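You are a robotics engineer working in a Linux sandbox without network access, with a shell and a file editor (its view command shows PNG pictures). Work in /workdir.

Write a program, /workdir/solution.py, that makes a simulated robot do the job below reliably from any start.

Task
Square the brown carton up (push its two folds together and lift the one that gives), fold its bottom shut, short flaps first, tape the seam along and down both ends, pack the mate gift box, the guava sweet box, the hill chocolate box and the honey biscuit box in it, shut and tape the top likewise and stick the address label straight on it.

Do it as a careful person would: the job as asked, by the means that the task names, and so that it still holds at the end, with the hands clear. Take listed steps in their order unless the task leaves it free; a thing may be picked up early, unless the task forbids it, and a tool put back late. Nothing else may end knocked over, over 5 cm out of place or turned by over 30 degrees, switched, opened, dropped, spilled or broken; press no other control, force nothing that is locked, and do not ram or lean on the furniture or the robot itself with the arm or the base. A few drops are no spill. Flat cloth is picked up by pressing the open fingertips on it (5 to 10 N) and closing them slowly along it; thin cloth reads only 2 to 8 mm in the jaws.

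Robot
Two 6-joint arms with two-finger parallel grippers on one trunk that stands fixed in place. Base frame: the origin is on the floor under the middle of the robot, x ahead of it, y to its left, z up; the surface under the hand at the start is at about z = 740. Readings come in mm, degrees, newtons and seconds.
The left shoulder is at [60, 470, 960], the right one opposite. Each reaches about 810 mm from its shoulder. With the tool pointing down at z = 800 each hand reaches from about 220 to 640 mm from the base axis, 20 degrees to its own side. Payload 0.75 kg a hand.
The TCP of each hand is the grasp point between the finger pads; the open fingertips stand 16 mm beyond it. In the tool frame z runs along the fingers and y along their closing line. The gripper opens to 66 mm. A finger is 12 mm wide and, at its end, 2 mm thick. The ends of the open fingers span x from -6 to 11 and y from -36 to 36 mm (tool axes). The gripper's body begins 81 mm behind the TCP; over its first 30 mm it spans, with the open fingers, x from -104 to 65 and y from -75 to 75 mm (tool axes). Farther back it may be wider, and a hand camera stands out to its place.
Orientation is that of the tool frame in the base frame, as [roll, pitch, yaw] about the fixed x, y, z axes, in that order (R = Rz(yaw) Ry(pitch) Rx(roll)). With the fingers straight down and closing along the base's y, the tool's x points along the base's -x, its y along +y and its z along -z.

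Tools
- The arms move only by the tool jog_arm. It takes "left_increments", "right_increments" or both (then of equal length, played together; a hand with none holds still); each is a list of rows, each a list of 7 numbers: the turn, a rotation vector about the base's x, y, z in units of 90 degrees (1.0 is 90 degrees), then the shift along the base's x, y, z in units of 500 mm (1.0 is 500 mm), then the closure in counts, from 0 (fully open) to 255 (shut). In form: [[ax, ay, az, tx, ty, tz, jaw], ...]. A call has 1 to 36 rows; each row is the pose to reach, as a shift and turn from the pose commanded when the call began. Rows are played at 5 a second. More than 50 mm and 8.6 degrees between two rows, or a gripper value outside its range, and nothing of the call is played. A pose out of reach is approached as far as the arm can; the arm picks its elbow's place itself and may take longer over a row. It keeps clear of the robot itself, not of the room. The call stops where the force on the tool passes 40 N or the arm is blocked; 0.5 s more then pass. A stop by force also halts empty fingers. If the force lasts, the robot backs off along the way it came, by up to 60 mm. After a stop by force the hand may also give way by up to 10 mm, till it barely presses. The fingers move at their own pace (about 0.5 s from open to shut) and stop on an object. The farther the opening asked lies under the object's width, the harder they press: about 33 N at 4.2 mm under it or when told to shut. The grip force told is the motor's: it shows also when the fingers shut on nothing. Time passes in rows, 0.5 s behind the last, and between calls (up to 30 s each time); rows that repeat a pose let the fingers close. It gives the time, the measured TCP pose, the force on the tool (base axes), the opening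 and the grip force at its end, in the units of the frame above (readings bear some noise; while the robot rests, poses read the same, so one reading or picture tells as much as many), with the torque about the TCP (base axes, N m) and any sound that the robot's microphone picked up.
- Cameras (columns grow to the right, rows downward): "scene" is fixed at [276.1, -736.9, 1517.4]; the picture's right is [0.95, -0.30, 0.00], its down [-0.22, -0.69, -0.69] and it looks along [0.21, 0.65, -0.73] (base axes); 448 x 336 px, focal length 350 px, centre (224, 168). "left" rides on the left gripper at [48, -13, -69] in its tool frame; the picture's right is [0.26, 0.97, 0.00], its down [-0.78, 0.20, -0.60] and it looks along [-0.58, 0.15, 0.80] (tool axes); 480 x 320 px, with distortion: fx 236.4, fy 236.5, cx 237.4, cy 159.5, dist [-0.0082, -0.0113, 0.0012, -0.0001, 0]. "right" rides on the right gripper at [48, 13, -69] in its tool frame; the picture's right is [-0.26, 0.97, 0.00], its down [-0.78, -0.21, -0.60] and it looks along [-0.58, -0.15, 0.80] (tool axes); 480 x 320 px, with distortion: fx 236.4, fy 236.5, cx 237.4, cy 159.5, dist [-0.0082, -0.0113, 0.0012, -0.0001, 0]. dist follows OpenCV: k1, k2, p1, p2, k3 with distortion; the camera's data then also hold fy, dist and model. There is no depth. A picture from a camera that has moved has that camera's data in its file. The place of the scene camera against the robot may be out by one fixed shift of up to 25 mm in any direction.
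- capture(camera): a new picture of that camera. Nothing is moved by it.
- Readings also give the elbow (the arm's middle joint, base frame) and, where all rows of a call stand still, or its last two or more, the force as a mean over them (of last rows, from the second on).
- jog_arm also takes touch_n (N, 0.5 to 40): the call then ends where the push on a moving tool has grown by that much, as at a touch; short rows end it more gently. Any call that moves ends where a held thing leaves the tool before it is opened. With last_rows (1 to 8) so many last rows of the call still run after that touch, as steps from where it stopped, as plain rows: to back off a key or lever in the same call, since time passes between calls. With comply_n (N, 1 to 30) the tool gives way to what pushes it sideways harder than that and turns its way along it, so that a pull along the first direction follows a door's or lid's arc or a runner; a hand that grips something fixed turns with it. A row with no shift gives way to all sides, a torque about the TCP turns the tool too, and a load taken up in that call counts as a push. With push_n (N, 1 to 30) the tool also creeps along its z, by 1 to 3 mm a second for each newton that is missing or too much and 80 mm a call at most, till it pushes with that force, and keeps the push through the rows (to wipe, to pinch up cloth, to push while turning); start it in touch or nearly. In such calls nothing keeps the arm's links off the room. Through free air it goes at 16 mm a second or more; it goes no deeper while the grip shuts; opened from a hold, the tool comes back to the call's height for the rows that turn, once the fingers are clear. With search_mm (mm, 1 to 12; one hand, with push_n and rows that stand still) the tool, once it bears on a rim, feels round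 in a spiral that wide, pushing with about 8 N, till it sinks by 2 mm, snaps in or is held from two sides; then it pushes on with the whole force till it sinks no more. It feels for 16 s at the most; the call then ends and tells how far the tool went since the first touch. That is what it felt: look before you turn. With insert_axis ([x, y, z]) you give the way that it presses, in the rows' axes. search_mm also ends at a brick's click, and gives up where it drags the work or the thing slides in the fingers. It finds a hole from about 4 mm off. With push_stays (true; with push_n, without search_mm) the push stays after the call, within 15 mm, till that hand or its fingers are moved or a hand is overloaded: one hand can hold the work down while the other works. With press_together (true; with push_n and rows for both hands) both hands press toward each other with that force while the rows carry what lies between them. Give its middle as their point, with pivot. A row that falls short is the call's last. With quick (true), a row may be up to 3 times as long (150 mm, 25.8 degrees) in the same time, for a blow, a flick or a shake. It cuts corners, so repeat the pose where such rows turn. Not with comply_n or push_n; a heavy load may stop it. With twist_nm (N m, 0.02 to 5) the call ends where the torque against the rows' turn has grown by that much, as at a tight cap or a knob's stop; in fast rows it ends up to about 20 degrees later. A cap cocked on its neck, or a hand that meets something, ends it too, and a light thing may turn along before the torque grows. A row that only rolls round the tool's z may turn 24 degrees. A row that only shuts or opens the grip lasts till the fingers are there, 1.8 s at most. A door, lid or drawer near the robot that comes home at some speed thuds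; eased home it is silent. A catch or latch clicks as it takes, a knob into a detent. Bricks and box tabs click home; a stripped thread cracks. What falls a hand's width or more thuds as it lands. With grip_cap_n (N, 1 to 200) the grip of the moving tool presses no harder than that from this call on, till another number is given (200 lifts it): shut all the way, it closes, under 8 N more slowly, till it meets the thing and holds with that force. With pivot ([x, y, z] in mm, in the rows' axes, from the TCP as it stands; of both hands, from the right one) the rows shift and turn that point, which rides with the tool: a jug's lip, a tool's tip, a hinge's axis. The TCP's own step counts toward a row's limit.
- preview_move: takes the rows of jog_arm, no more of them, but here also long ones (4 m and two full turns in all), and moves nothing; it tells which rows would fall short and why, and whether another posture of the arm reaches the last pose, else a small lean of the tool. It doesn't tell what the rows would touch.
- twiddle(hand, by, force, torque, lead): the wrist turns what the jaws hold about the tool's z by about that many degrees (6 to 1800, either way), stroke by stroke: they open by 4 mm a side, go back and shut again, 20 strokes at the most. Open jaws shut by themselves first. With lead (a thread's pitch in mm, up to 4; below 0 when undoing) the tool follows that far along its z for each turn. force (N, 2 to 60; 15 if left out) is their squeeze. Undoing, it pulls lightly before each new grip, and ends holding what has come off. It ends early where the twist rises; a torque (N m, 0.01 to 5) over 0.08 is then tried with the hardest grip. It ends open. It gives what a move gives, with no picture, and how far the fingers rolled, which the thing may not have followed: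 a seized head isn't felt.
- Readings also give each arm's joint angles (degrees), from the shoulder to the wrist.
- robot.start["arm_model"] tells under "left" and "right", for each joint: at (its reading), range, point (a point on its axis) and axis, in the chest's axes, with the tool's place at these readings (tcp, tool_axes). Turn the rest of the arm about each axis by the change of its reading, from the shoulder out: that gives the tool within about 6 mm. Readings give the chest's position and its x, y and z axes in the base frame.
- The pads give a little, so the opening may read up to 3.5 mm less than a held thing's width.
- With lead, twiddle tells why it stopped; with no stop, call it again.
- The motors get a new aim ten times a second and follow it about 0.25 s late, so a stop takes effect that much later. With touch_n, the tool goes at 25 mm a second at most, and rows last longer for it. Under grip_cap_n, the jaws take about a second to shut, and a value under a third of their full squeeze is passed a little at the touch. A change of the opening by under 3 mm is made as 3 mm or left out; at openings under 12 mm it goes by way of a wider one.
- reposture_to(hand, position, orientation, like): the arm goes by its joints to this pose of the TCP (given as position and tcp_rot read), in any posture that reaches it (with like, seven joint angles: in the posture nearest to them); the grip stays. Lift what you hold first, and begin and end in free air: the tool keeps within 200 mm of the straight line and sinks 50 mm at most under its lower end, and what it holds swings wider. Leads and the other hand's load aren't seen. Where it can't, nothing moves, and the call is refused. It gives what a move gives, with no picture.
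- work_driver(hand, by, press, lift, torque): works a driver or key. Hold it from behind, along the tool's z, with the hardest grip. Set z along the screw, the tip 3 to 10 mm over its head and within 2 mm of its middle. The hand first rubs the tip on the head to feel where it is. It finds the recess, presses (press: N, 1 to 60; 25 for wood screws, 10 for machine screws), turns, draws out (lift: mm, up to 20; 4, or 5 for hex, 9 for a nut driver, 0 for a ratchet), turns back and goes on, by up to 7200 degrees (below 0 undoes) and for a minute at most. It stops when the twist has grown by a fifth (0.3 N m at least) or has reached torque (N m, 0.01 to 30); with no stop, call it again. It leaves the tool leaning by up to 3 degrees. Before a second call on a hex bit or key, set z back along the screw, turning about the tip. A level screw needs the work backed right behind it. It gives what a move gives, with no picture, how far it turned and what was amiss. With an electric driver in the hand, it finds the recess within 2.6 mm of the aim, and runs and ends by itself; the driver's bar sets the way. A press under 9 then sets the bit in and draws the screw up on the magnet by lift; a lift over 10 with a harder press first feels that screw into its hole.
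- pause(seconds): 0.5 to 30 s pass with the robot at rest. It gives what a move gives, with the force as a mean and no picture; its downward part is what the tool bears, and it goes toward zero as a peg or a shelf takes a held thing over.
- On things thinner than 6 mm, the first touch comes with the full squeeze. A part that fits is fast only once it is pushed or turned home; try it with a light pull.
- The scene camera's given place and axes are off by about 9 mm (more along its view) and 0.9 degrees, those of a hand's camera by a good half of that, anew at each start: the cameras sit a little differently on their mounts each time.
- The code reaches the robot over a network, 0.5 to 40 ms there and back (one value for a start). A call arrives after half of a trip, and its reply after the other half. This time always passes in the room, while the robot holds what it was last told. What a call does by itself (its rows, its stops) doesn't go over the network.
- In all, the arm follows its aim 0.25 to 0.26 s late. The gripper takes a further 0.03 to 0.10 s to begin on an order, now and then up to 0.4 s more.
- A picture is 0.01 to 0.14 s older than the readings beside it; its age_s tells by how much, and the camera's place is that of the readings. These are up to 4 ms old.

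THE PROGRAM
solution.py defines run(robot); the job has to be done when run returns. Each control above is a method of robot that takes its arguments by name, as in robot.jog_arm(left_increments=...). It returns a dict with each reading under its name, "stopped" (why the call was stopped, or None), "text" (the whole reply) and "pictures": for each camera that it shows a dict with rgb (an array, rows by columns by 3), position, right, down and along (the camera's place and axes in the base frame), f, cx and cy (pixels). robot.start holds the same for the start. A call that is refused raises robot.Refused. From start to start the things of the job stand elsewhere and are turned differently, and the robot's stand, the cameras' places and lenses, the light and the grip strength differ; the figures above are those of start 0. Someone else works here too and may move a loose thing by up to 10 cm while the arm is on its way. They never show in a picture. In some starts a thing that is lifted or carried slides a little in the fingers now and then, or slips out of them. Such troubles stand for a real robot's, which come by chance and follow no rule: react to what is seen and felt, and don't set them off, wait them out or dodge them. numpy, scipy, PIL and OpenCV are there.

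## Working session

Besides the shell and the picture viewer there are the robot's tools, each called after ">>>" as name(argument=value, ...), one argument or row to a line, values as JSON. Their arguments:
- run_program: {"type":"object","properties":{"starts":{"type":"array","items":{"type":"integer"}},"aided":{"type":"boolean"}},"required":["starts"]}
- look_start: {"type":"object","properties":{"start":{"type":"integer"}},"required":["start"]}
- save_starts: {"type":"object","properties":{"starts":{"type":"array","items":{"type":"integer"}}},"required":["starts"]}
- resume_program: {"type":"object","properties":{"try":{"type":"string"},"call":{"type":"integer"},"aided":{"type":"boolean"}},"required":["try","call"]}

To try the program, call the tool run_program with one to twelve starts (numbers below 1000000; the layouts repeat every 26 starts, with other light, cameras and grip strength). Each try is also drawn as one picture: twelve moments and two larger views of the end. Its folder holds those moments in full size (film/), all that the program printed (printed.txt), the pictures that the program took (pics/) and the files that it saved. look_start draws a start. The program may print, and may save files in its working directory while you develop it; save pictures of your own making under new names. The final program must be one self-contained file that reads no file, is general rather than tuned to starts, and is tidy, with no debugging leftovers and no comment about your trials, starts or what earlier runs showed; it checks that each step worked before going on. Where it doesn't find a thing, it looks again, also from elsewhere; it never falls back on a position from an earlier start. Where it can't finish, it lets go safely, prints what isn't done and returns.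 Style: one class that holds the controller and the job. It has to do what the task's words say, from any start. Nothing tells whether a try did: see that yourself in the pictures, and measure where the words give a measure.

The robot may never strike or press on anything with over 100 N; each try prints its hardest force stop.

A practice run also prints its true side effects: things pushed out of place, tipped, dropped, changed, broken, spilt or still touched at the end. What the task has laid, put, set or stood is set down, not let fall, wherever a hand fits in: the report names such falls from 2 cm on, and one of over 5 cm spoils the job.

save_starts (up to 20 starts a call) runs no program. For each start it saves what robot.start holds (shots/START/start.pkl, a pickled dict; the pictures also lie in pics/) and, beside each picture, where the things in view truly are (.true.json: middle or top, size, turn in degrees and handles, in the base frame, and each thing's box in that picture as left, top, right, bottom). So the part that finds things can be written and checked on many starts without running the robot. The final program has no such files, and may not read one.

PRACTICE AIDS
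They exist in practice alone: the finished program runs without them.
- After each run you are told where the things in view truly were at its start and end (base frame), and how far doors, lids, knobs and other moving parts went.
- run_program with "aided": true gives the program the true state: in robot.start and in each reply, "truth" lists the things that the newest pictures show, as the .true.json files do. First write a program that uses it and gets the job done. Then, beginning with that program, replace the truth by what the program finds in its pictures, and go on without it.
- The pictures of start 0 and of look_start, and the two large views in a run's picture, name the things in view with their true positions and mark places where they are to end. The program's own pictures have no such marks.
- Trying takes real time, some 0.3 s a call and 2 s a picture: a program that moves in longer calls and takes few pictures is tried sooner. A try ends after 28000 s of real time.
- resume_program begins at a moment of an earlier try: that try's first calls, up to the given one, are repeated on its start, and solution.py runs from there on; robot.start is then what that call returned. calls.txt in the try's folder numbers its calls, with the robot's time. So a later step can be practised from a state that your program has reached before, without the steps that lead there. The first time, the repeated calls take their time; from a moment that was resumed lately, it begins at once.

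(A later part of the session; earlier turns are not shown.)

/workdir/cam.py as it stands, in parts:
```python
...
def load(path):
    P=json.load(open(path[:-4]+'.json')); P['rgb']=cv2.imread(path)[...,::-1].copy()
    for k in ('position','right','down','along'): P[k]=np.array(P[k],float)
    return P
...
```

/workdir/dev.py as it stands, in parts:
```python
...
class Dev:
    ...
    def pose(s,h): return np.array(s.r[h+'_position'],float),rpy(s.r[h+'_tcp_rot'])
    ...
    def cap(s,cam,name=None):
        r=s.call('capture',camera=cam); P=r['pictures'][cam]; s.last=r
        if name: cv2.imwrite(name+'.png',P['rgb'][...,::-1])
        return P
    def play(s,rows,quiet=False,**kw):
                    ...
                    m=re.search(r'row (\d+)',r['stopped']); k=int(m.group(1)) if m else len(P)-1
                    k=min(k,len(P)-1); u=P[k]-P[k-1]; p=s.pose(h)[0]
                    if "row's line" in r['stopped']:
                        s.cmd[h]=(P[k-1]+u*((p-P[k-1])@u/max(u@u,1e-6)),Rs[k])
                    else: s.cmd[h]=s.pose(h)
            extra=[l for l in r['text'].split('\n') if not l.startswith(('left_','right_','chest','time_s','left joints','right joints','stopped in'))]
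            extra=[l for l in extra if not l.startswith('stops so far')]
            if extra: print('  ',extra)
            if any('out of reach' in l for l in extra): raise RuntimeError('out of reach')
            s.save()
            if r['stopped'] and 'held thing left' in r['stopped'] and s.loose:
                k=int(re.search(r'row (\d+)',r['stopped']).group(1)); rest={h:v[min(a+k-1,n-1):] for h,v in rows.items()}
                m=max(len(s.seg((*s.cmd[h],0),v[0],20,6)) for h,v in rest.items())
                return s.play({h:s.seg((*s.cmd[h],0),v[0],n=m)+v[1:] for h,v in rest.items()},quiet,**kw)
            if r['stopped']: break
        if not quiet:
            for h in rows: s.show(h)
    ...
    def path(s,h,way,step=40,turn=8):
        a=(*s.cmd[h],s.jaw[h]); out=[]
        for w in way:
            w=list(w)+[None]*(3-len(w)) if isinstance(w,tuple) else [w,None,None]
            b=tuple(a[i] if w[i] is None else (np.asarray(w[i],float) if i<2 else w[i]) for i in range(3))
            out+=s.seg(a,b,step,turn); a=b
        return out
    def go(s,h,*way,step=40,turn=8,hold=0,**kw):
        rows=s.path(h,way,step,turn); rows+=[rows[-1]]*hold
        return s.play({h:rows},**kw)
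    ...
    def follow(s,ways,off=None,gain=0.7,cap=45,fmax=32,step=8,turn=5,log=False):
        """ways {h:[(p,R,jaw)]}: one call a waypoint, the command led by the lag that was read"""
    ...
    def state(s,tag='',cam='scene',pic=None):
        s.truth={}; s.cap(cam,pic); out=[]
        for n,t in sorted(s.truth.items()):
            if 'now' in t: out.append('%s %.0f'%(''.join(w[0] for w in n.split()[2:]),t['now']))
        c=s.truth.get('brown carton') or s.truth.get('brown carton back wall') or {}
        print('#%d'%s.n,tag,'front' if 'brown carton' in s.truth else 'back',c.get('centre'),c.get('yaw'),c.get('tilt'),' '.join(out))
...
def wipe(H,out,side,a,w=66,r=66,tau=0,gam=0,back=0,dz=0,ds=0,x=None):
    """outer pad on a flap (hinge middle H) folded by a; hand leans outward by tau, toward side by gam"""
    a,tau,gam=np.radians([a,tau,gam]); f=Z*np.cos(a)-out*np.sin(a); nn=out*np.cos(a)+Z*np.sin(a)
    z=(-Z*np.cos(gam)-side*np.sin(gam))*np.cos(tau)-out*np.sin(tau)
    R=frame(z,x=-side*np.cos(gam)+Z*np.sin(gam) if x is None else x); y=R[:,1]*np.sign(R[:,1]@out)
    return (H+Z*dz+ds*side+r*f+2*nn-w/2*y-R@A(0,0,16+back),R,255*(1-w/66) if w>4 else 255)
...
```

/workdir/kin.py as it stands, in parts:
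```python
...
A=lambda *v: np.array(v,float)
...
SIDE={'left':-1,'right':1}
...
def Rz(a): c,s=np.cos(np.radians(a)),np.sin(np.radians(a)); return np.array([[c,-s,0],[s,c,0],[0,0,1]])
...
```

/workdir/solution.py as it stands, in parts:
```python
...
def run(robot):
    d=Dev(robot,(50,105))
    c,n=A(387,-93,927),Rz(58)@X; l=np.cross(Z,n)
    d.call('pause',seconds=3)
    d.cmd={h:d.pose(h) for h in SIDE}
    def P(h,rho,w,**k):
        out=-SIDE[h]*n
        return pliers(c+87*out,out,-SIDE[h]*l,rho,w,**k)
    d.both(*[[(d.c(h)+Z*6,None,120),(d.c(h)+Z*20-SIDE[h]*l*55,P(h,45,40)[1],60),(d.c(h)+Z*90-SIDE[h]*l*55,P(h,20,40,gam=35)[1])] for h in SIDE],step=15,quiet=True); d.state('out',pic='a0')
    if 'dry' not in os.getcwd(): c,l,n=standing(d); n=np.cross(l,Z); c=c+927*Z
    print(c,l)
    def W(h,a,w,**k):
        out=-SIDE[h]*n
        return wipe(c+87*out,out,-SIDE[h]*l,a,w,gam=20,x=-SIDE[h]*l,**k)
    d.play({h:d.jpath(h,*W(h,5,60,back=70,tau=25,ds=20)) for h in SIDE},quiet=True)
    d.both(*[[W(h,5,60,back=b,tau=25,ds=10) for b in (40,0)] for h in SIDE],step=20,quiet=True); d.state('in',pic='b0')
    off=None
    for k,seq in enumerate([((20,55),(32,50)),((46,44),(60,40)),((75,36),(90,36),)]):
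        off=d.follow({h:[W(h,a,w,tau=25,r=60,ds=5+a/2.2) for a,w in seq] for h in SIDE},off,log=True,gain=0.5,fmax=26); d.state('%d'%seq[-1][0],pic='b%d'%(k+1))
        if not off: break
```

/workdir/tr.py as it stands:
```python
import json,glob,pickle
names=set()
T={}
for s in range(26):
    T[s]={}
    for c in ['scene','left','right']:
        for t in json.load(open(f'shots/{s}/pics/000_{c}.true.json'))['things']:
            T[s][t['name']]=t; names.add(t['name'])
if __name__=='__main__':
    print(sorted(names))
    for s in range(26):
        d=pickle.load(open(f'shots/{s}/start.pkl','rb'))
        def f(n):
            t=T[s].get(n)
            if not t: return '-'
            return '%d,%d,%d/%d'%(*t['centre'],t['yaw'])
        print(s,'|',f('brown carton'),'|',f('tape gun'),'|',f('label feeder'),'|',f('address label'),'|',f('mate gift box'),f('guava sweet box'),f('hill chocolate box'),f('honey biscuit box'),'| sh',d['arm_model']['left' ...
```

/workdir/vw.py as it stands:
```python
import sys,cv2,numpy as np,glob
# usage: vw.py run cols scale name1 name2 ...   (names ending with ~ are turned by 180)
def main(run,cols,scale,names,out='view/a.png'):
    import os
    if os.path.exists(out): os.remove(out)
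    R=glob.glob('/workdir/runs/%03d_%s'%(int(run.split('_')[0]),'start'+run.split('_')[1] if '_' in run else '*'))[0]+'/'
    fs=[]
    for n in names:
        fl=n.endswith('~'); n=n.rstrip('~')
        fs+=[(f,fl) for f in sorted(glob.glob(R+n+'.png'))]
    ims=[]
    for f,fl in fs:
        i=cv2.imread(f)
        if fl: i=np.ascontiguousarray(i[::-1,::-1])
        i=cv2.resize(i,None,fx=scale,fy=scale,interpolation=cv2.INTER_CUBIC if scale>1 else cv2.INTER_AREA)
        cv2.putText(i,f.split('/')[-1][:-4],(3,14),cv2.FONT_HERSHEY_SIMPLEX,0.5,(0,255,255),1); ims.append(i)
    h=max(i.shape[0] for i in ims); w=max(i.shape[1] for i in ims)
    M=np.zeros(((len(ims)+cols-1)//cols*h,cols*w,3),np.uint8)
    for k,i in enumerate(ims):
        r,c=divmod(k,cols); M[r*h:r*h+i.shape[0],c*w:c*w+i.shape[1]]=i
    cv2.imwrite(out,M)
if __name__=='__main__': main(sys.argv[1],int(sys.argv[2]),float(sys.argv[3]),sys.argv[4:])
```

```bash
cd /workdir && sed -i 's/(d.c(h)+Z\*20-SIDE\[h\]\*l\*55,P(h,45,40)\[1\],60),(d.c(h)+Z\*90-SIDE\[h\]\*l\*55,P(h,20,40,gam=35)\[1\])/(d.c(h)+Z*20-SIDE[h]*l*45,P(h,45,40,gam=50)[1],60),(d.c(h)+Z*50-SIDE[h]*l*55,P(h,30,40,gam=30)[1]),(d.c(h)+Z*110-SIDE[h]*l*45-Y*40*(h=="right"),P(h,10,40,gam=15)[1])/' solution.py && python3 dry.py 13 50 105
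```

```text
DRY: out of reach in call 2 right [ 465. -235.  985.] [ 26.  49.  32.  13. 127. -91.]
calls 15 time 15 pics 5
```

```bash
cd /workdir && sed -i "s/if any('out of reach' in l for l in extra): raise RuntimeError('out of reach')/if any('out of reach' in l for l in extra) and not getattr(s,'lax',0): raise RuntimeError('out of reach')/" dev.py && sed -i "s/    d=Dev(robot,(50,105))/    d=Dev(robot,(50,105)); d.lax=1/" solution.py && python3 dry.py 13 50 105
```

```text
DRY: out of reach in call 2 right [ 465. -235.  985.] [ 26.  49.  32.  13. 127. -91.]
calls 15 time 15 pics 5
```

>>> resume_program(
  try="050_start13",
  call=105,
  aided=true,
)

```text
start 13: the program ran to its end; ended at 163 s after 15 calls; force stops 1, the hardest at 50 N; side effects: parcel back bottom is still touched; parcel front bottom is still touched; picture: runs/052_start13/film.png
truly, at the start (base frame, mm): brown carton middle [417.0, -67.0, 742.0], turned -90.0 degrees; mate gift box middle [360.0, 134.0, 760.0], turned 50.0 degrees; brown carton inside top [372.0, -67.0, 828.0], turned -90.0 degrees; guava sweet box middle [309.0, 264.0, 757.0], turned -138.0 degrees; hill chocolate box middle [490.0, 172.0, 753.0], turned -16.0 degrees; honey biscuit box middle [434.0, 314.0, 760.0], turned -30.0 degrees; address label middle [613.0, 115.0, 815.0], turned -76.0 degrees; brown carton left bottom flap middle [327.0, -31.0, 749.0], turned to 0.0 degrees (shut 90.0, open 0.0); brown carton front bottom flap middle [323.0, -66.0, 742.0], turned to 0.0 degrees (shut 90.0, open 0.0); brown carton left wall middle [417.0, -32.0, 749.0], turned to 2.0 degrees (shut 90.0, open 0.0); brown carton left top flap middle [507.0, -32.0, 749.0], turned to 0.0 degrees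 (shut 90.0, open 0.0); brown carton back bottom flap middle [322.0, -236.0, 752.0], turned to 0.0 degrees (shut 90.0, open 0.0); brown carton front top flap middle [510.0, -68.0, 742.0], turned to 0.0 degrees (shut 90.0, open 0.0); brown carton back wall middle [416.0, -237.0, 752.0], turned to 178.0 degrees (shut 90.0, open 0.0); brown carton back top flap middle [509.0, -237.0, 752.0], turned to 0.0 degrees (shut 90.0, open 0.0); label feeder middle [638.0, 121.0, 777.0], turned -76.0 degrees
truly, at the end (base frame, mm): mate gift box middle [360.0, 134.0, 760.0], turned 50.0 degrees; brown carton inside top [389.0, -107.0, 921.0], turned -19.0 degrees; guava sweet box middle [309.0, 264.0, 757.0], turned -138.0 degrees; hill chocolate box middle [490.0, 172.0, 753.0], turned -16.0 degrees; honey biscuit box middle [434.0, 314.0, 760.0], turned -30.0 degrees; address label middle [613.0, 115.0, 815.0], turned -76.0 degrees; brown carton back bottom flap middle [401.0, -51.0, 957.0], turned to 45.3 degrees (shut 90.0, open 0.0); brown carton front bottom flap middle [376.0, -148.0, 927.0], turned to 90.0 degrees (shut 90.0, open 0.0); brown carton right bottom flap middle [460.0, -132.0, 921.0], turned to 93.2 degrees (shut 90.0, open 0.0); brown carton left bottom flap middle [312.0, -79.0, 923.0], turned to 89.7 degrees (shut 90.0, open 0.0); brown carton right wall middle [502.0, -144.0, 876.0], turned to 92.1 degrees (shut 90.0, open 0.0); brown carton back wall middle [411.0, -22.0, 876.0], turned to 87.9 degrees (shut 90.0, open 0.0); brown carton left wall middle [271.0, -67.0, 876.0], turned to 92.1 degrees (shut 90.0, open 0.0); brown carton right top flap middle [502.0, -144.0, 786.0], turned to -0.0 degrees (shut 90.0, open 0.0); brown carton back top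 flap middle [412.0, -18.0, 783.0], turned to -5.9 degrees (shut 90.0, open 0.0); brown carton left top flap middle [271.0, -67.0, 786.0], turned to -0.0 degrees (shut 90.0, open 0.0)
truly, parts that move: brown carton left bottom flap turns from 90 (shut) to 0 (open) degrees: 0 at the start, 0 to 145.5 on the way, 89.7 at the end; brown carton front bottom flap turns from 90 (shut) to 0 (open) degrees: 0 at the start, -1.5 to 90 on the way, 90 at the end; brown carton left wall turns from 90 (shut) to 0 (open) degrees: 2 at the start, 2 to 92.1 on the way, 92.1 at the end; brown carton left top flap turns from 90 (shut) to 0 (open) degrees: 0 at the start, 0 to 0 on the way, -0 at the end; brown carton back bottom flap turns from 90 (shut) to 0 (open) degrees: 0 at the start, 0 to 46.2 on the way, 45.3 at the end; brown carton front top flap turns from 90 (shut) to 0 (open) degrees: 0 at the start, -0.1 to 0.8 on the way, -0.1 at the end; brown carton back wall turns from 90 (shut) to 0 (open) degrees: 178 at the start, 87.8 to 178 on the way, 87.9 at the end; brown carton back top flap turns from 90 (shut) to 0 (open) degrees: 0 at the start, -5.9 to 7.3 on the way, -5.9 at the end
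   ['right hand out of reach, approached as far as the arm can: row 2 (row 2: joint 5 at its end (1 is at the shoulder); short by 13.0 mm and 7.0 degrees)']
#108 out front [339.0, -167.0, 876.0] -31.0 90 bbf 30 bw 92 fbf 30 lbf 117 ltf -0 lw 88 rbf 117 rtf -0 rw 88
[386.  -94.2 927. ] [-0.9  0.5  0. ]
  STOP stopped in row 3 (right hand): the force on the tool passed its limit at 50 N (the readings are from after the stop); the commanded pose is now the measured one
#111 in front [340.0, -172.0, 876.0] -30.0 90 bbf 19 btf 1 bw 92 fbf 20 lbf 95 ltf -0 lw 88 rbf 96 rw 88
   #112 l miss [5.5 3.4 1.7] off [-2.8 -1.7 -0.8] F [ 2.  -1.8  2. ]
   #112 r miss [-0.3 -3.7 -1.8] off [0.2 1.9 0.9] F [-5.6 -4.5 -1.7]
   #113 l miss [13.1  7.4 -6.3] off [-9.3 -5.4  2.3] F [ 8.7 -7.1  4.3]
   #113 r miss [-1.7 -2.  -1.3] off [1.  2.8 1.5] F [-8.3 -6.4 -0.3]
#114 32 front [347.0, -169.0, 876.0] -28.0 90 bbf 27 btf 2 bw 92 lbf 88 ltf -0 lw 88 rbf 93 rtf -0 rw 88
   #115 l miss [18.2 10.1 -1.1] off [-18.4 -10.4   2.9] F [10.9 -5.3  6.7]
   #115 r miss [-2.8 -0.1  1.8] off [2.4 2.9 0.7] F [-8.6 -7.4  3.4]
   #116 l miss [14.7  6.8  5.5] off [-25.8 -13.8   0.1] F [10.1 -3.4  7.6]
   #116 r miss [-2.   1.1  1.7] off [ 3.4  2.3 -0.2] F [-8.4 -6.   4.4]
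#117 60 front [363.0, -179.0, 876.0] -19.0 90 bbf 46 btf -0 bw 89 fbf 58 lbf 88 lw 91 rbf 93 rtf -0 rw 91
   #118 l miss [18.9  6.1 20.7] off [-35.2 -16.9 -10.2] F [11.7 -2.1 13.6]
   #118 r miss [-3.4  3.6  1.7] off [ 5.1  0.5 -1. ] F [-8.2 -4.6  3.8]
   #119 l miss [24.1  1.1 36.6] off [-36.7 -13.6 -22.2] F [15.4 -5.2 25.8]
   #119 r miss [-2.4  4.6  3.8] off [ 6.3 -1.7 -2.9] F [-5.7 -2.9  6.6]
   follow ended
#120 90 back [411.0, -22.0, 876.0] None None bbf 45 btf -6 bw 88 fbf 90 lbf 90 ltf -0 lw 92 rbf 93 rtf -0 rw 92
```

```bash
cd /workdir && python3 vw.py 52 3 1.4 a0 b0 b1 b2 b3
```

```text
(no output)
```

View /workdir/view/a.png

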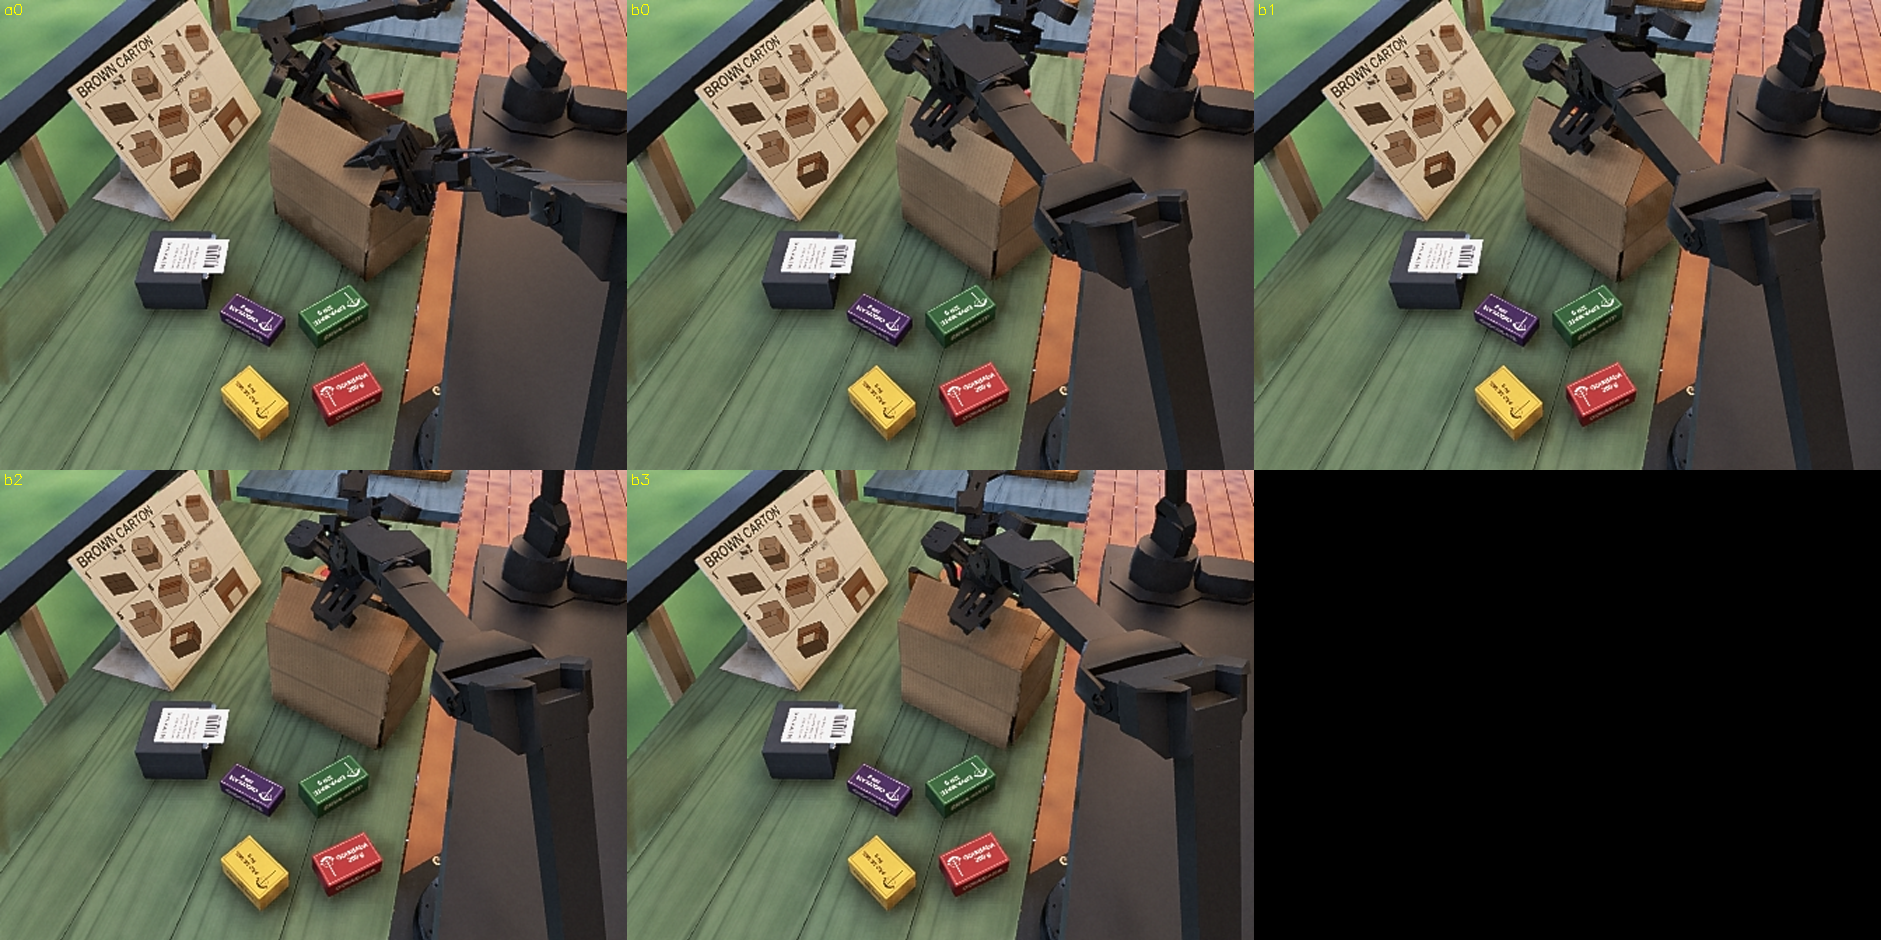

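```bash
cd /workdir && python3 -c "
import cv2,numpy as np
ims=[cv2.resize(cv2.imread('runs/052_start13/%s.png'%n)[0:200,170:330],None,fx=4,fy=4,interpolation=cv2.INTER_CUBIC) for n in ('b0','b2','b3')]
cv2.imwrite('view/a.png',np.hstack(ims))
import pickle
st=pickle.load(open('runs/052_start13/state.pkl','rb'))
for k in (110,113,116,119):
  c,j,r=pickle.loads(st[k])
  for h in ('left','right'): print(k,h,r[h+'_position'],r[h+'_tcp_rot'],r[h+'_grip_width'],r[h+'_joint angles'])
"
```

```text
110 left [409.4, -26.2, 1016.6] [-153.7, 14.4, 158.4] 60.5 [49.4, 36.0, 0.0, 49.8, 17.9, 70.3, 21.8]
110 right [369.2, -158.1, 1022.6] [-151.9, 16.0, -22.0] 60.3 [32.9, 5.2, 0.0, 96.6, 31.0, 65.6, -131.0]
113 left [399.1, -38.9, 997.4] [-153.7, 14.6, 159.3] 50.6 [51.3, 36.3, 0.0, 52.9, 17.0, 66.0, 23.6]
113 right [384.3, -144.2, 1002.4] [-152.4, 16.6, -21.8] 50.8 [33.3, 10.2, 0.0, 93.8, 31.6, 64.2, -131.9]
116 left [381.4, -47.1, 986.7] [-153.5, 16.1, 160.8] 40.7 [53.9, 33.8, 0.0, 59.6, 15.1, 59.5, 26.3]
116 right [403.3, -133.5, 982.9] [-152.5, 16.8, -21.7] 40.9 [33.1, 15.3, 0.0, 90.4, 32.2, 63.2, -133.1]
119 left [375.3, -52.0, 987.2] [-150.0, 20.8, 164.5] 40.2 [55.3, 29.7, 0.0, 68.4, 14.6, 48.4, 27.7]
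119 right [418.4, -130.8, 954.4] [-151.6, 16.7, -20.8] 35.9 [32.0, 19.4, 0.0, 90.1, 34.2, 60.3, -137.6]
```

View /workdir/view/a.png

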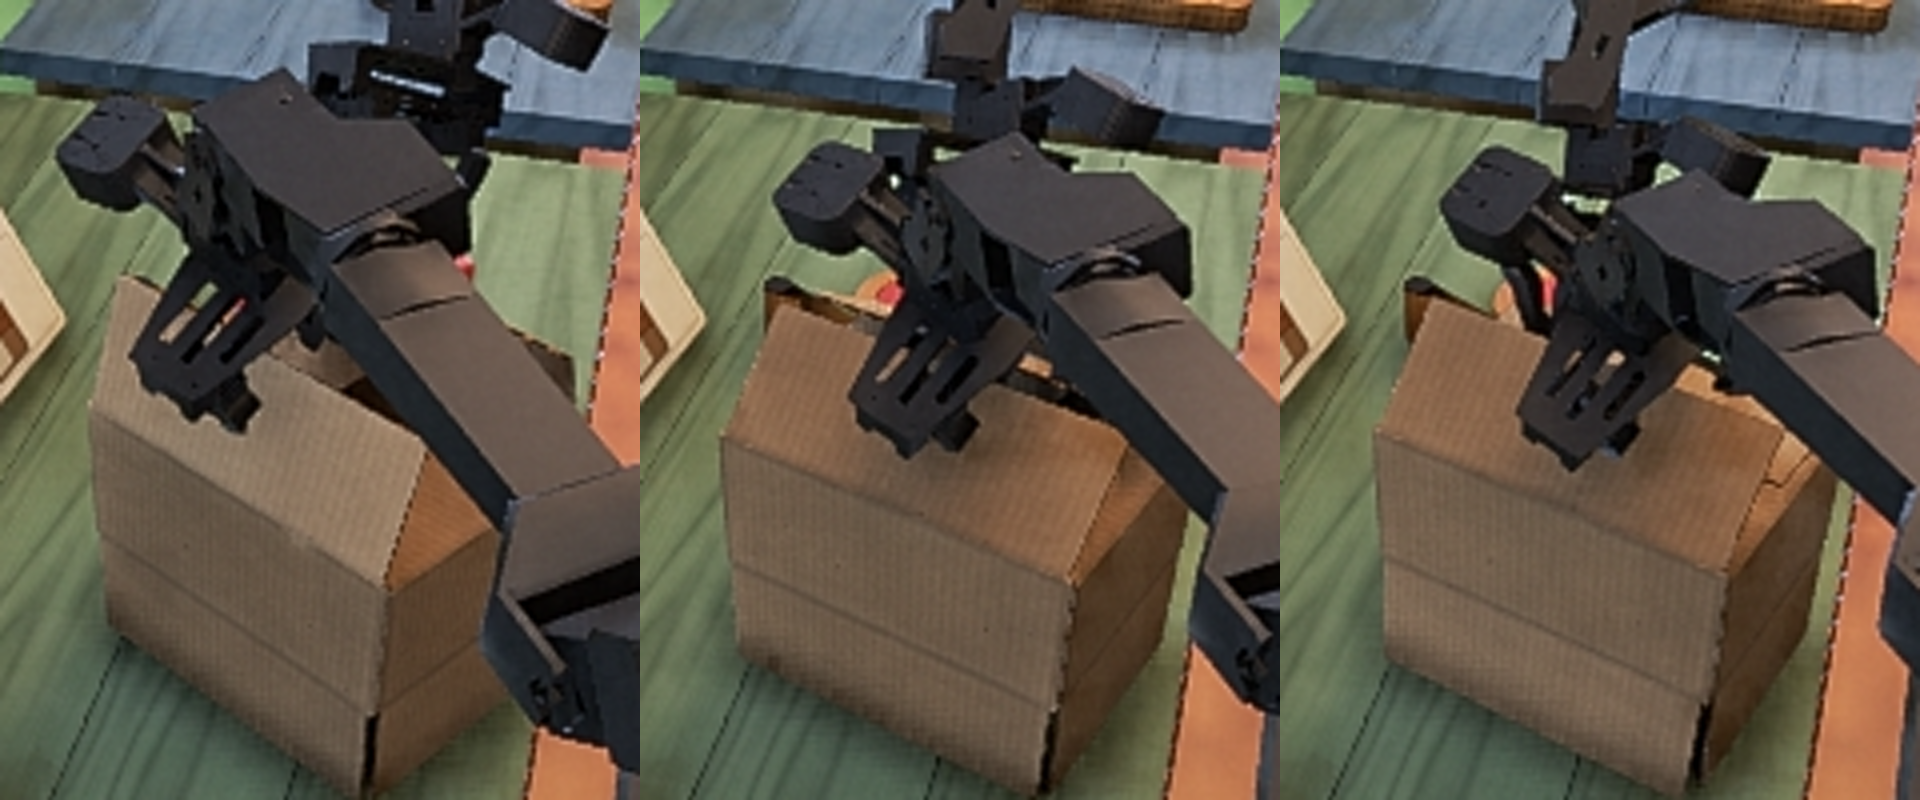

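```bash
cd /workdir && cat > solution.py <<'EOF'
import sys; sys.path.insert(0,'/workdir')
from dev import *
def run(robot):
    d=Dev(robot,(52,120)); d.lax=1
    c,n=A(386,-105,927),Rz(71)@X; l=np.cross(Z,n)
    def W(h,a,w,**k):
        out=-SIDE[h]*n
        return wipe(c+87*out,out,-SIDE[h]*l,a,w,gam=20,x=-SIDE[h]*l,**k)
    h='left'
    d.go(h,(d.pose(h)[0]+Z*5,d.pose(h)[1],0),W(h,35,66,tau=25,r=64,ds=60),step=15); d.state('open',pic='a0')
    off=d.follow({h:[W(h,a,66,tau=t,r=62,ds=65,dz=dz) for a,t,dz in ((50,20,0),(65,15,0),(80,5,0),(90,0,-2),(90,0,-4))]},log=True,gain=0.5,fmax=22); d.state('shut',pic='a1')
    d.go('right',(d.c('right')+Z*30,None,0),d.c('right')+A(0,-150,120)); d.state('free',pic='a2')
    d.cap('left','a3')
    print(d.truth)
EOF
python3 dry.py 13 52 120; grep -n "gun" runs/016_start0/solution.py runs/015*/solution.py | head -20; cat runs/016_start0/solution.py
```

```text
calls 7 time 5 pics 4
runs/016_start0/solution.py:7:    d.cap('right','a0'); g=d.truth['red tape gun']; print(g)
runs/016_start0/solution.py:11:    d.grip('right',255,n=5); print(d.r['right_finger_force']); d.cap('right','a3'); print(d.truth['red tape gun'])
runs/016_start0/solution.py:12:    d.go('right',d.c('right')+Z*100,step=10,hold=2); d.cap('right','a4'); print(d.truth['red tape gun']); d.cap('scene','a5')
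runs/016_start0/solution.py:14:    p,R=gunpose((500,-280,810),90); d.jgo('right',p,R,hold=2); d.cap('right','a6'); print(d.truth['red tape gun']); d.cap('scene','a7'); d.cap('left','a8')
runs/015_start0/solution.py:7:    d.cap('right','a0'); g=d.truth['red tape gun']; print(g)
runs/015_start0/solution.py:11:    d.grip('right',255,n=5); print(d.r['right_finger_force']); d.cap('right','a3'); print(d.truth['red tape gun'])
runs/015_start0/solution.py:12:    d.go('right',d.c('right')+Z*100,step=10,hold=2); d.cap('right','a4'); print(d.truth['red tape gun']); d.cap('scene','a5')
runs/015_start0/solution.py:14:    p,R=gunpose((500,-280,810),90); d.jgo('right',p,R,hold=2); d.cap('right','a6'); print(d.truth['red tape gun']); d.cap('scene','a7'); d.cap('left','a8')
import sys; sys.path.insert(0,'/workdir')
from dev import *
def run(robot):
    d=Dev(robot)
    RL=frame(A(0.3,-0.7,-1),x=Y)
    d.play({'right':d.jpath('right',A(420,-560,900),frame(-Z,x=-X),0),'left':d.jpath('left',A(400,-90,800),RL,255)},quiet=True)
    d.cap('right','a0'); g=d.truth['red tape gun']; print(g)
    G=Rz(g['yaw']); c=A(*g['centre']); p=c+G@A(-52,-17,0); R=G@FL
    d.go('right',(p+Z*70,R,60)); d.settle({'right':(p+Z*50,R)},n=2); d.cap('right','a1')
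    d.go('right',d.c('right')-Z*50,step=15); d.settle({'right':(p,R)},n=2); d.show('right'); d.cap('right','a2')
    d.grip('right',255,n=5); print(d.r['right_finger_force']); d.cap('right','a3'); print(d.truth['red tape gun'])
    d.go('right',d.c('right')+Z*100,step=10,hold=2); d.cap('right','a4'); print(d.truth['red tape gun']); d.cap('scene','a5')
    d.go('right',d.c('right')+Z*100,step=20)
    p,R=gunpose((500,-280,810),90); d.jgo('right',p,R,hold=2); d.cap('right','a6'); print(d.truth['red tape gun']); d.cap('scene','a7'); d.cap('left','a8')
    d.go('left',d.c('left')-Z*25); d.touch('left',-Z); d.go('left',d.c('left')-Z*10); d.cap('left','a9')
```

>>> resume_program(
  try="052_start13",
  call=120,
  aided=true,
)

```text
start 13: the program ran to its end; ended at 173 s after 11 calls; force stops 1, the hardest at 50 N; side effects: parcel back bottom is still touched; parcel front bottom is still touched; picture: runs/053_start13/film.png
truly, at the start (base frame, mm): brown carton middle [417.0, -67.0, 742.0], turned -90.0 degrees; mate gift box middle [360.0, 134.0, 760.0], turned 50.0 degrees; brown carton inside top [372.0, -67.0, 828.0], turned -90.0 degrees; guava sweet box middle [309.0, 264.0, 757.0], turned -138.0 degrees; hill chocolate box middle [490.0, 172.0, 753.0], turned -16.0 degrees; honey biscuit box middle [434.0, 314.0, 760.0], turned -30.0 degrees; address label middle [613.0, 115.0, 815.0], turned -76.0 degrees; brown carton left bottom flap middle [327.0, -31.0, 749.0], turned to 0.0 degrees (shut 90.0, open 0.0); brown carton front bottom flap middle [323.0, -66.0, 742.0], turned to 0.0 degrees (shut 90.0, open 0.0); brown carton left wall middle [417.0, -32.0, 749.0], turned to 2.0 degrees (shut 90.0, open 0.0); brown carton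 left top flap middle [507.0, -32.0, 749.0], turned to 0.0 degrees (shut 90.0, open 0.0); brown carton back bottom flap middle [322.0, -236.0, 752.0], turned to 0.0 degrees (shut 90.0, open 0.0); brown carton front top flap middle [510.0, -68.0, 742.0], turned to 0.0 degrees (shut 90.0, open 0.0); brown carton back wall middle [416.0, -237.0, 752.0], turned to 178.0 degrees (shut 90.0, open 0.0); brown carton back top flap middle [509.0, -237.0, 752.0], turned to 0.0 degrees (shut 90.0, open 0.0); label feeder middle [638.0, 121.0, 777.0], turned -76.0 degrees
truly, at the end (base frame, mm): brown carton middle [370.0, -198.0, 877.0], turned -10.0 degrees; mate gift box middle [360.0, 134.0, 760.0], turned 50.0 degrees; brown carton inside top [386.0, -113.0, 922.0], turned -10.0 degrees; guava sweet box middle [309.0, 264.0, 757.0], turned -138.0 degrees; hill chocolate box middle [490.0, 172.0, 753.0], turned -16.0 degrees; honey biscuit box middle [434.0, 314.0, 760.0], turned -30.0 degrees; address label middle [613.0, 115.0, 815.0], turned -76.0 degrees; brown carton left bottom flap middle [307.0, -98.0, 924.0], turned to 89.7 degrees (shut 90.0, open 0.0); brown carton back bottom flap middle [390.0, -69.0, 930.0], turned to 87.2 degrees (shut 90.0, open 0.0); brown carton front bottom flap middle [378.0, -156.0, 928.0], turned to 89.8 degrees (shut 90.0, open 0.0); brown carton left wall middle [265.0, -91.0, 876.0], turned to 91.0 degrees (shut 90.0, open 0.0); brown carton back wall middle [398.0, -27.0, 877.0], turned to 89.0 degrees (shut 90.0, open 0.0); brown carton right bottom flap middle [461.0, -127.0, 923.0], turned to 93.1 degrees (shut 90.0, open 0.0); brown carton left top flap middle [265.0, -91.0, 786.0], turned to -0.0 degrees (shut 90.0, open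 0.0); brown carton back top flap middle [400.0, -24.0, 784.0], turned to -4.4 degrees (shut 90.0, open 0.0); brown carton right wall middle [504.0, -134.0, 878.0], turned to 91.0 degrees (shut 90.0, open 0.0)
truly, parts that move: brown carton left bottom flap turns from 90 (shut) to 0 (open) degrees: 0 at the start, 0 to 145.5 on the way, 89.7 at the end; brown carton front bottom flap turns from 90 (shut) to 0 (open) degrees: 0 at the start, 0 to 90.3 on the way, 89.8 at the end; brown carton left wall turns from 90 (shut) to 0 (open) degrees: 2 at the start, 2 to 92.1 on the way, 91 at the end; brown carton left top flap turns from 90 (shut) to 0 (open) degrees: 0 at the start, 0 to 0 on the way, -0 at the end; brown carton back bottom flap turns from 90 (shut) to 0 (open) degrees: 0 at the start, 0 to 87.2 on the way, 87.2 at the end; brown carton front top flap turns from 90 (shut) to 0 (open) degrees: 0 at the start, -6.9 to 6 on the way, 4.8 at the end; brown carton back wall turns from 90 (shut) to 0 (open) degrees: 178 at the start, 87.8 to 178 on the way, 89 at the end; brown carton back top flap turns from 90 (shut) to 0 (open) degrees: 0 at the start, -5.9 to 7.3 on the way, -4.4 at the end
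uit box', 'centre': [434.0, 314.0, 760.0], 'size': [85.0, 55.0, 40.0], 'yaw': -30.0, 'tilt': 0, 'foot_top_z': [740.0, 780.0]}, 'address label': {'name': 'address label', 'centre': [613.0, 115.0, 815.0], 'size': [76.0, 114.0, 0.0], 'yaw': -76.0, 'tilt': 0, 'foot_top_z': [814.0, 816.0]}, 'brown carton left bottom flap': {'name': 'brown carton left bottom flap', 'centre': [307.0, -98.0, 924.0], 'handles': [[345.0, -76.0, 924.0]], 'moves': 'turns', 'axis': [0.16, 0.99, 0.0], 'pivot': [264.0, -91.0, 923.0], 'now': 89.7, 'shut_open': [90.0, 0.0]}, 'brown carton back bottom flap': {'name': 'brown carton back bottom flap', 'centre': [390.0, -69.0, 930.0], 'handles': [[422.0, -110.0, 932.0]], 'moves': 'turns', 'axis': [0.98, -0.18, 0.01], 'pivot': [398.0, -27.0, 928.0], 'now': 87.2, 'shut_open': [90.0, 0.0]}, 'brown carton front bottom flap': {'name': 'brown carton front bottom flap', 'centre': [378.0, -156.0, 928.0], 'handles': [[346.0, -115.0, 928.0]], 'moves': 'turns', 'axis': [-0.98, 0.18, -0.01], 'pivot': [370.0, -198.0, 928.0], 'now': 89.8, 'shut_open': [90.0, 0.0]}, 'brown carton left wall': {'name': 'brown carton left wall', 'centre': [265.0, -91.0, 876.0], 'moves': 'turns', 'axis': [-0.01, 0.0, 1.0], 'pivot': [280.0, -7.0, 876.0], 'now': 91.0, 'shut_open': [90.0, 0.0]}, 'brown carton back wall': {'name': 'brown carton back wall', 'centre': [398.0, -27.0, 877.0], 'moves': 'turns', 'axis': [-0.01, 0.0, 1.0], 'pivot': [516.0, -50.0, 878.0], 'now': 89.0, 'shut_open': [90.0, 0.0]}, 'brown carton right bottom flap': {'name': 'brown carton right bottom flap', 'centre': [461.0, -127.0, 923.0], 'handles': [[423.0, -149.0, 920.0]], 'moves': 'turns', 'axis': [-0.16, -0.99, 0.0], 'pivot': [504.0, -134.0, 925.0], 'now': 93.1, 'shut_open': [90.0, 0.0]}, 'brown carton left top flap': {'name':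 'brown carton left top flap', 'centre': [265.0, -91.0, 786.0], 'handles': [[266.0, -91.0, 752.0]], 'moves': 'turns', 'axis': [-0.16, -0.99, 0.0], 'pivot': [265.0, -91.0, 829.0], 'now': -0.0, 'shut_open': [90.0, 0.0]}, 'brown carton back top flap': {'name': 'brown carton back top flap', 'centre': [400.0, -24.0, 784.0], 'handles': [[401.0, -21.0, 749.0]], 'moves': 'turns', 'axis': [-0.98, 0.18, -0.01], 'pivot': [399.0, -27.0, 827.0], 'now': -4.4, 'shut_open': [90.0, 0.0]}, 'brown carton right wall': {'name': 'brown carton right wall', 'centre': [504.0, -134.0, 878.0], 'moves': 'turns', 'axis': [-0.01, 0.0, 1.0], 'pivot': [489.0, -218.0, 878.0], 'now': 91.0, 'shut_open': [90.0, 0.0]}}
```

```bash
cd /workdir && grep -v "^{" runs/053_start13/printed.txt | cut -c1-220; python3 vw.py 53 2 1.6 a0 a1 a2 a3
```

```text
#121  l p [344.6 -48.3 989.6] e [ 10.5   8.  -19.3] [3.  1.6 1.7] F [ 1.   2.5 -3.8] w 66.0 q [59 30 65  7 58 44]
#122 open front [366.0, -191.0, 876.0] -15.0 90 bbf 32 btf -1 bw 89 fbf 90 ftf 2 lbf 90 lw 91 rbf 93 rtf -0 rw 91
   #123 l miss [10.8  9.  -1.3] off [-5.4 -4.5  0.7] F [-2.8 12.  -1.6]
   #124 l miss [11.2  7.2  2.1] off [-11.   -8.1  -0.4] F [-2.9 14.1  0.9]
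   #125 l miss [11.9  5.3  9.3] off [-17.  -10.7  -5.1] F [-2.3 15.6  4.9]
   #126 l miss [13.4  3.8 20.9] off [-23.7 -12.6 -15.5] F [-0.7 12.8 15.9]
   #127 l miss [12.6  3.2 22. ] off [-30.  -14.2 -26.5] F [ 4.4  0.3 25.4]
   follow ended
#128 shut front [369.0, -196.0, 876.0] -13.0 90 bbf 64 bw 89 fbf 90 ftf 3 lbf 90 ltf -0 lw 91 rbf 93 rtf -0 rw 91
#129  r p [ 427.1 -283.2 1059.6] e [  1.2   1.6 -10. ] [0.4 1.4 0.3] F [-0.2  0.8 -3.8] w 66.0 q [  12    6   88   32   84 -144]
#130 free front [370.0, -198.0, 877.0] -10.0 90 bbf 87 btf -4 bw 89 fbf 90 lbf 90 ltf -0 lw 91 rbf 93 rw 91
```

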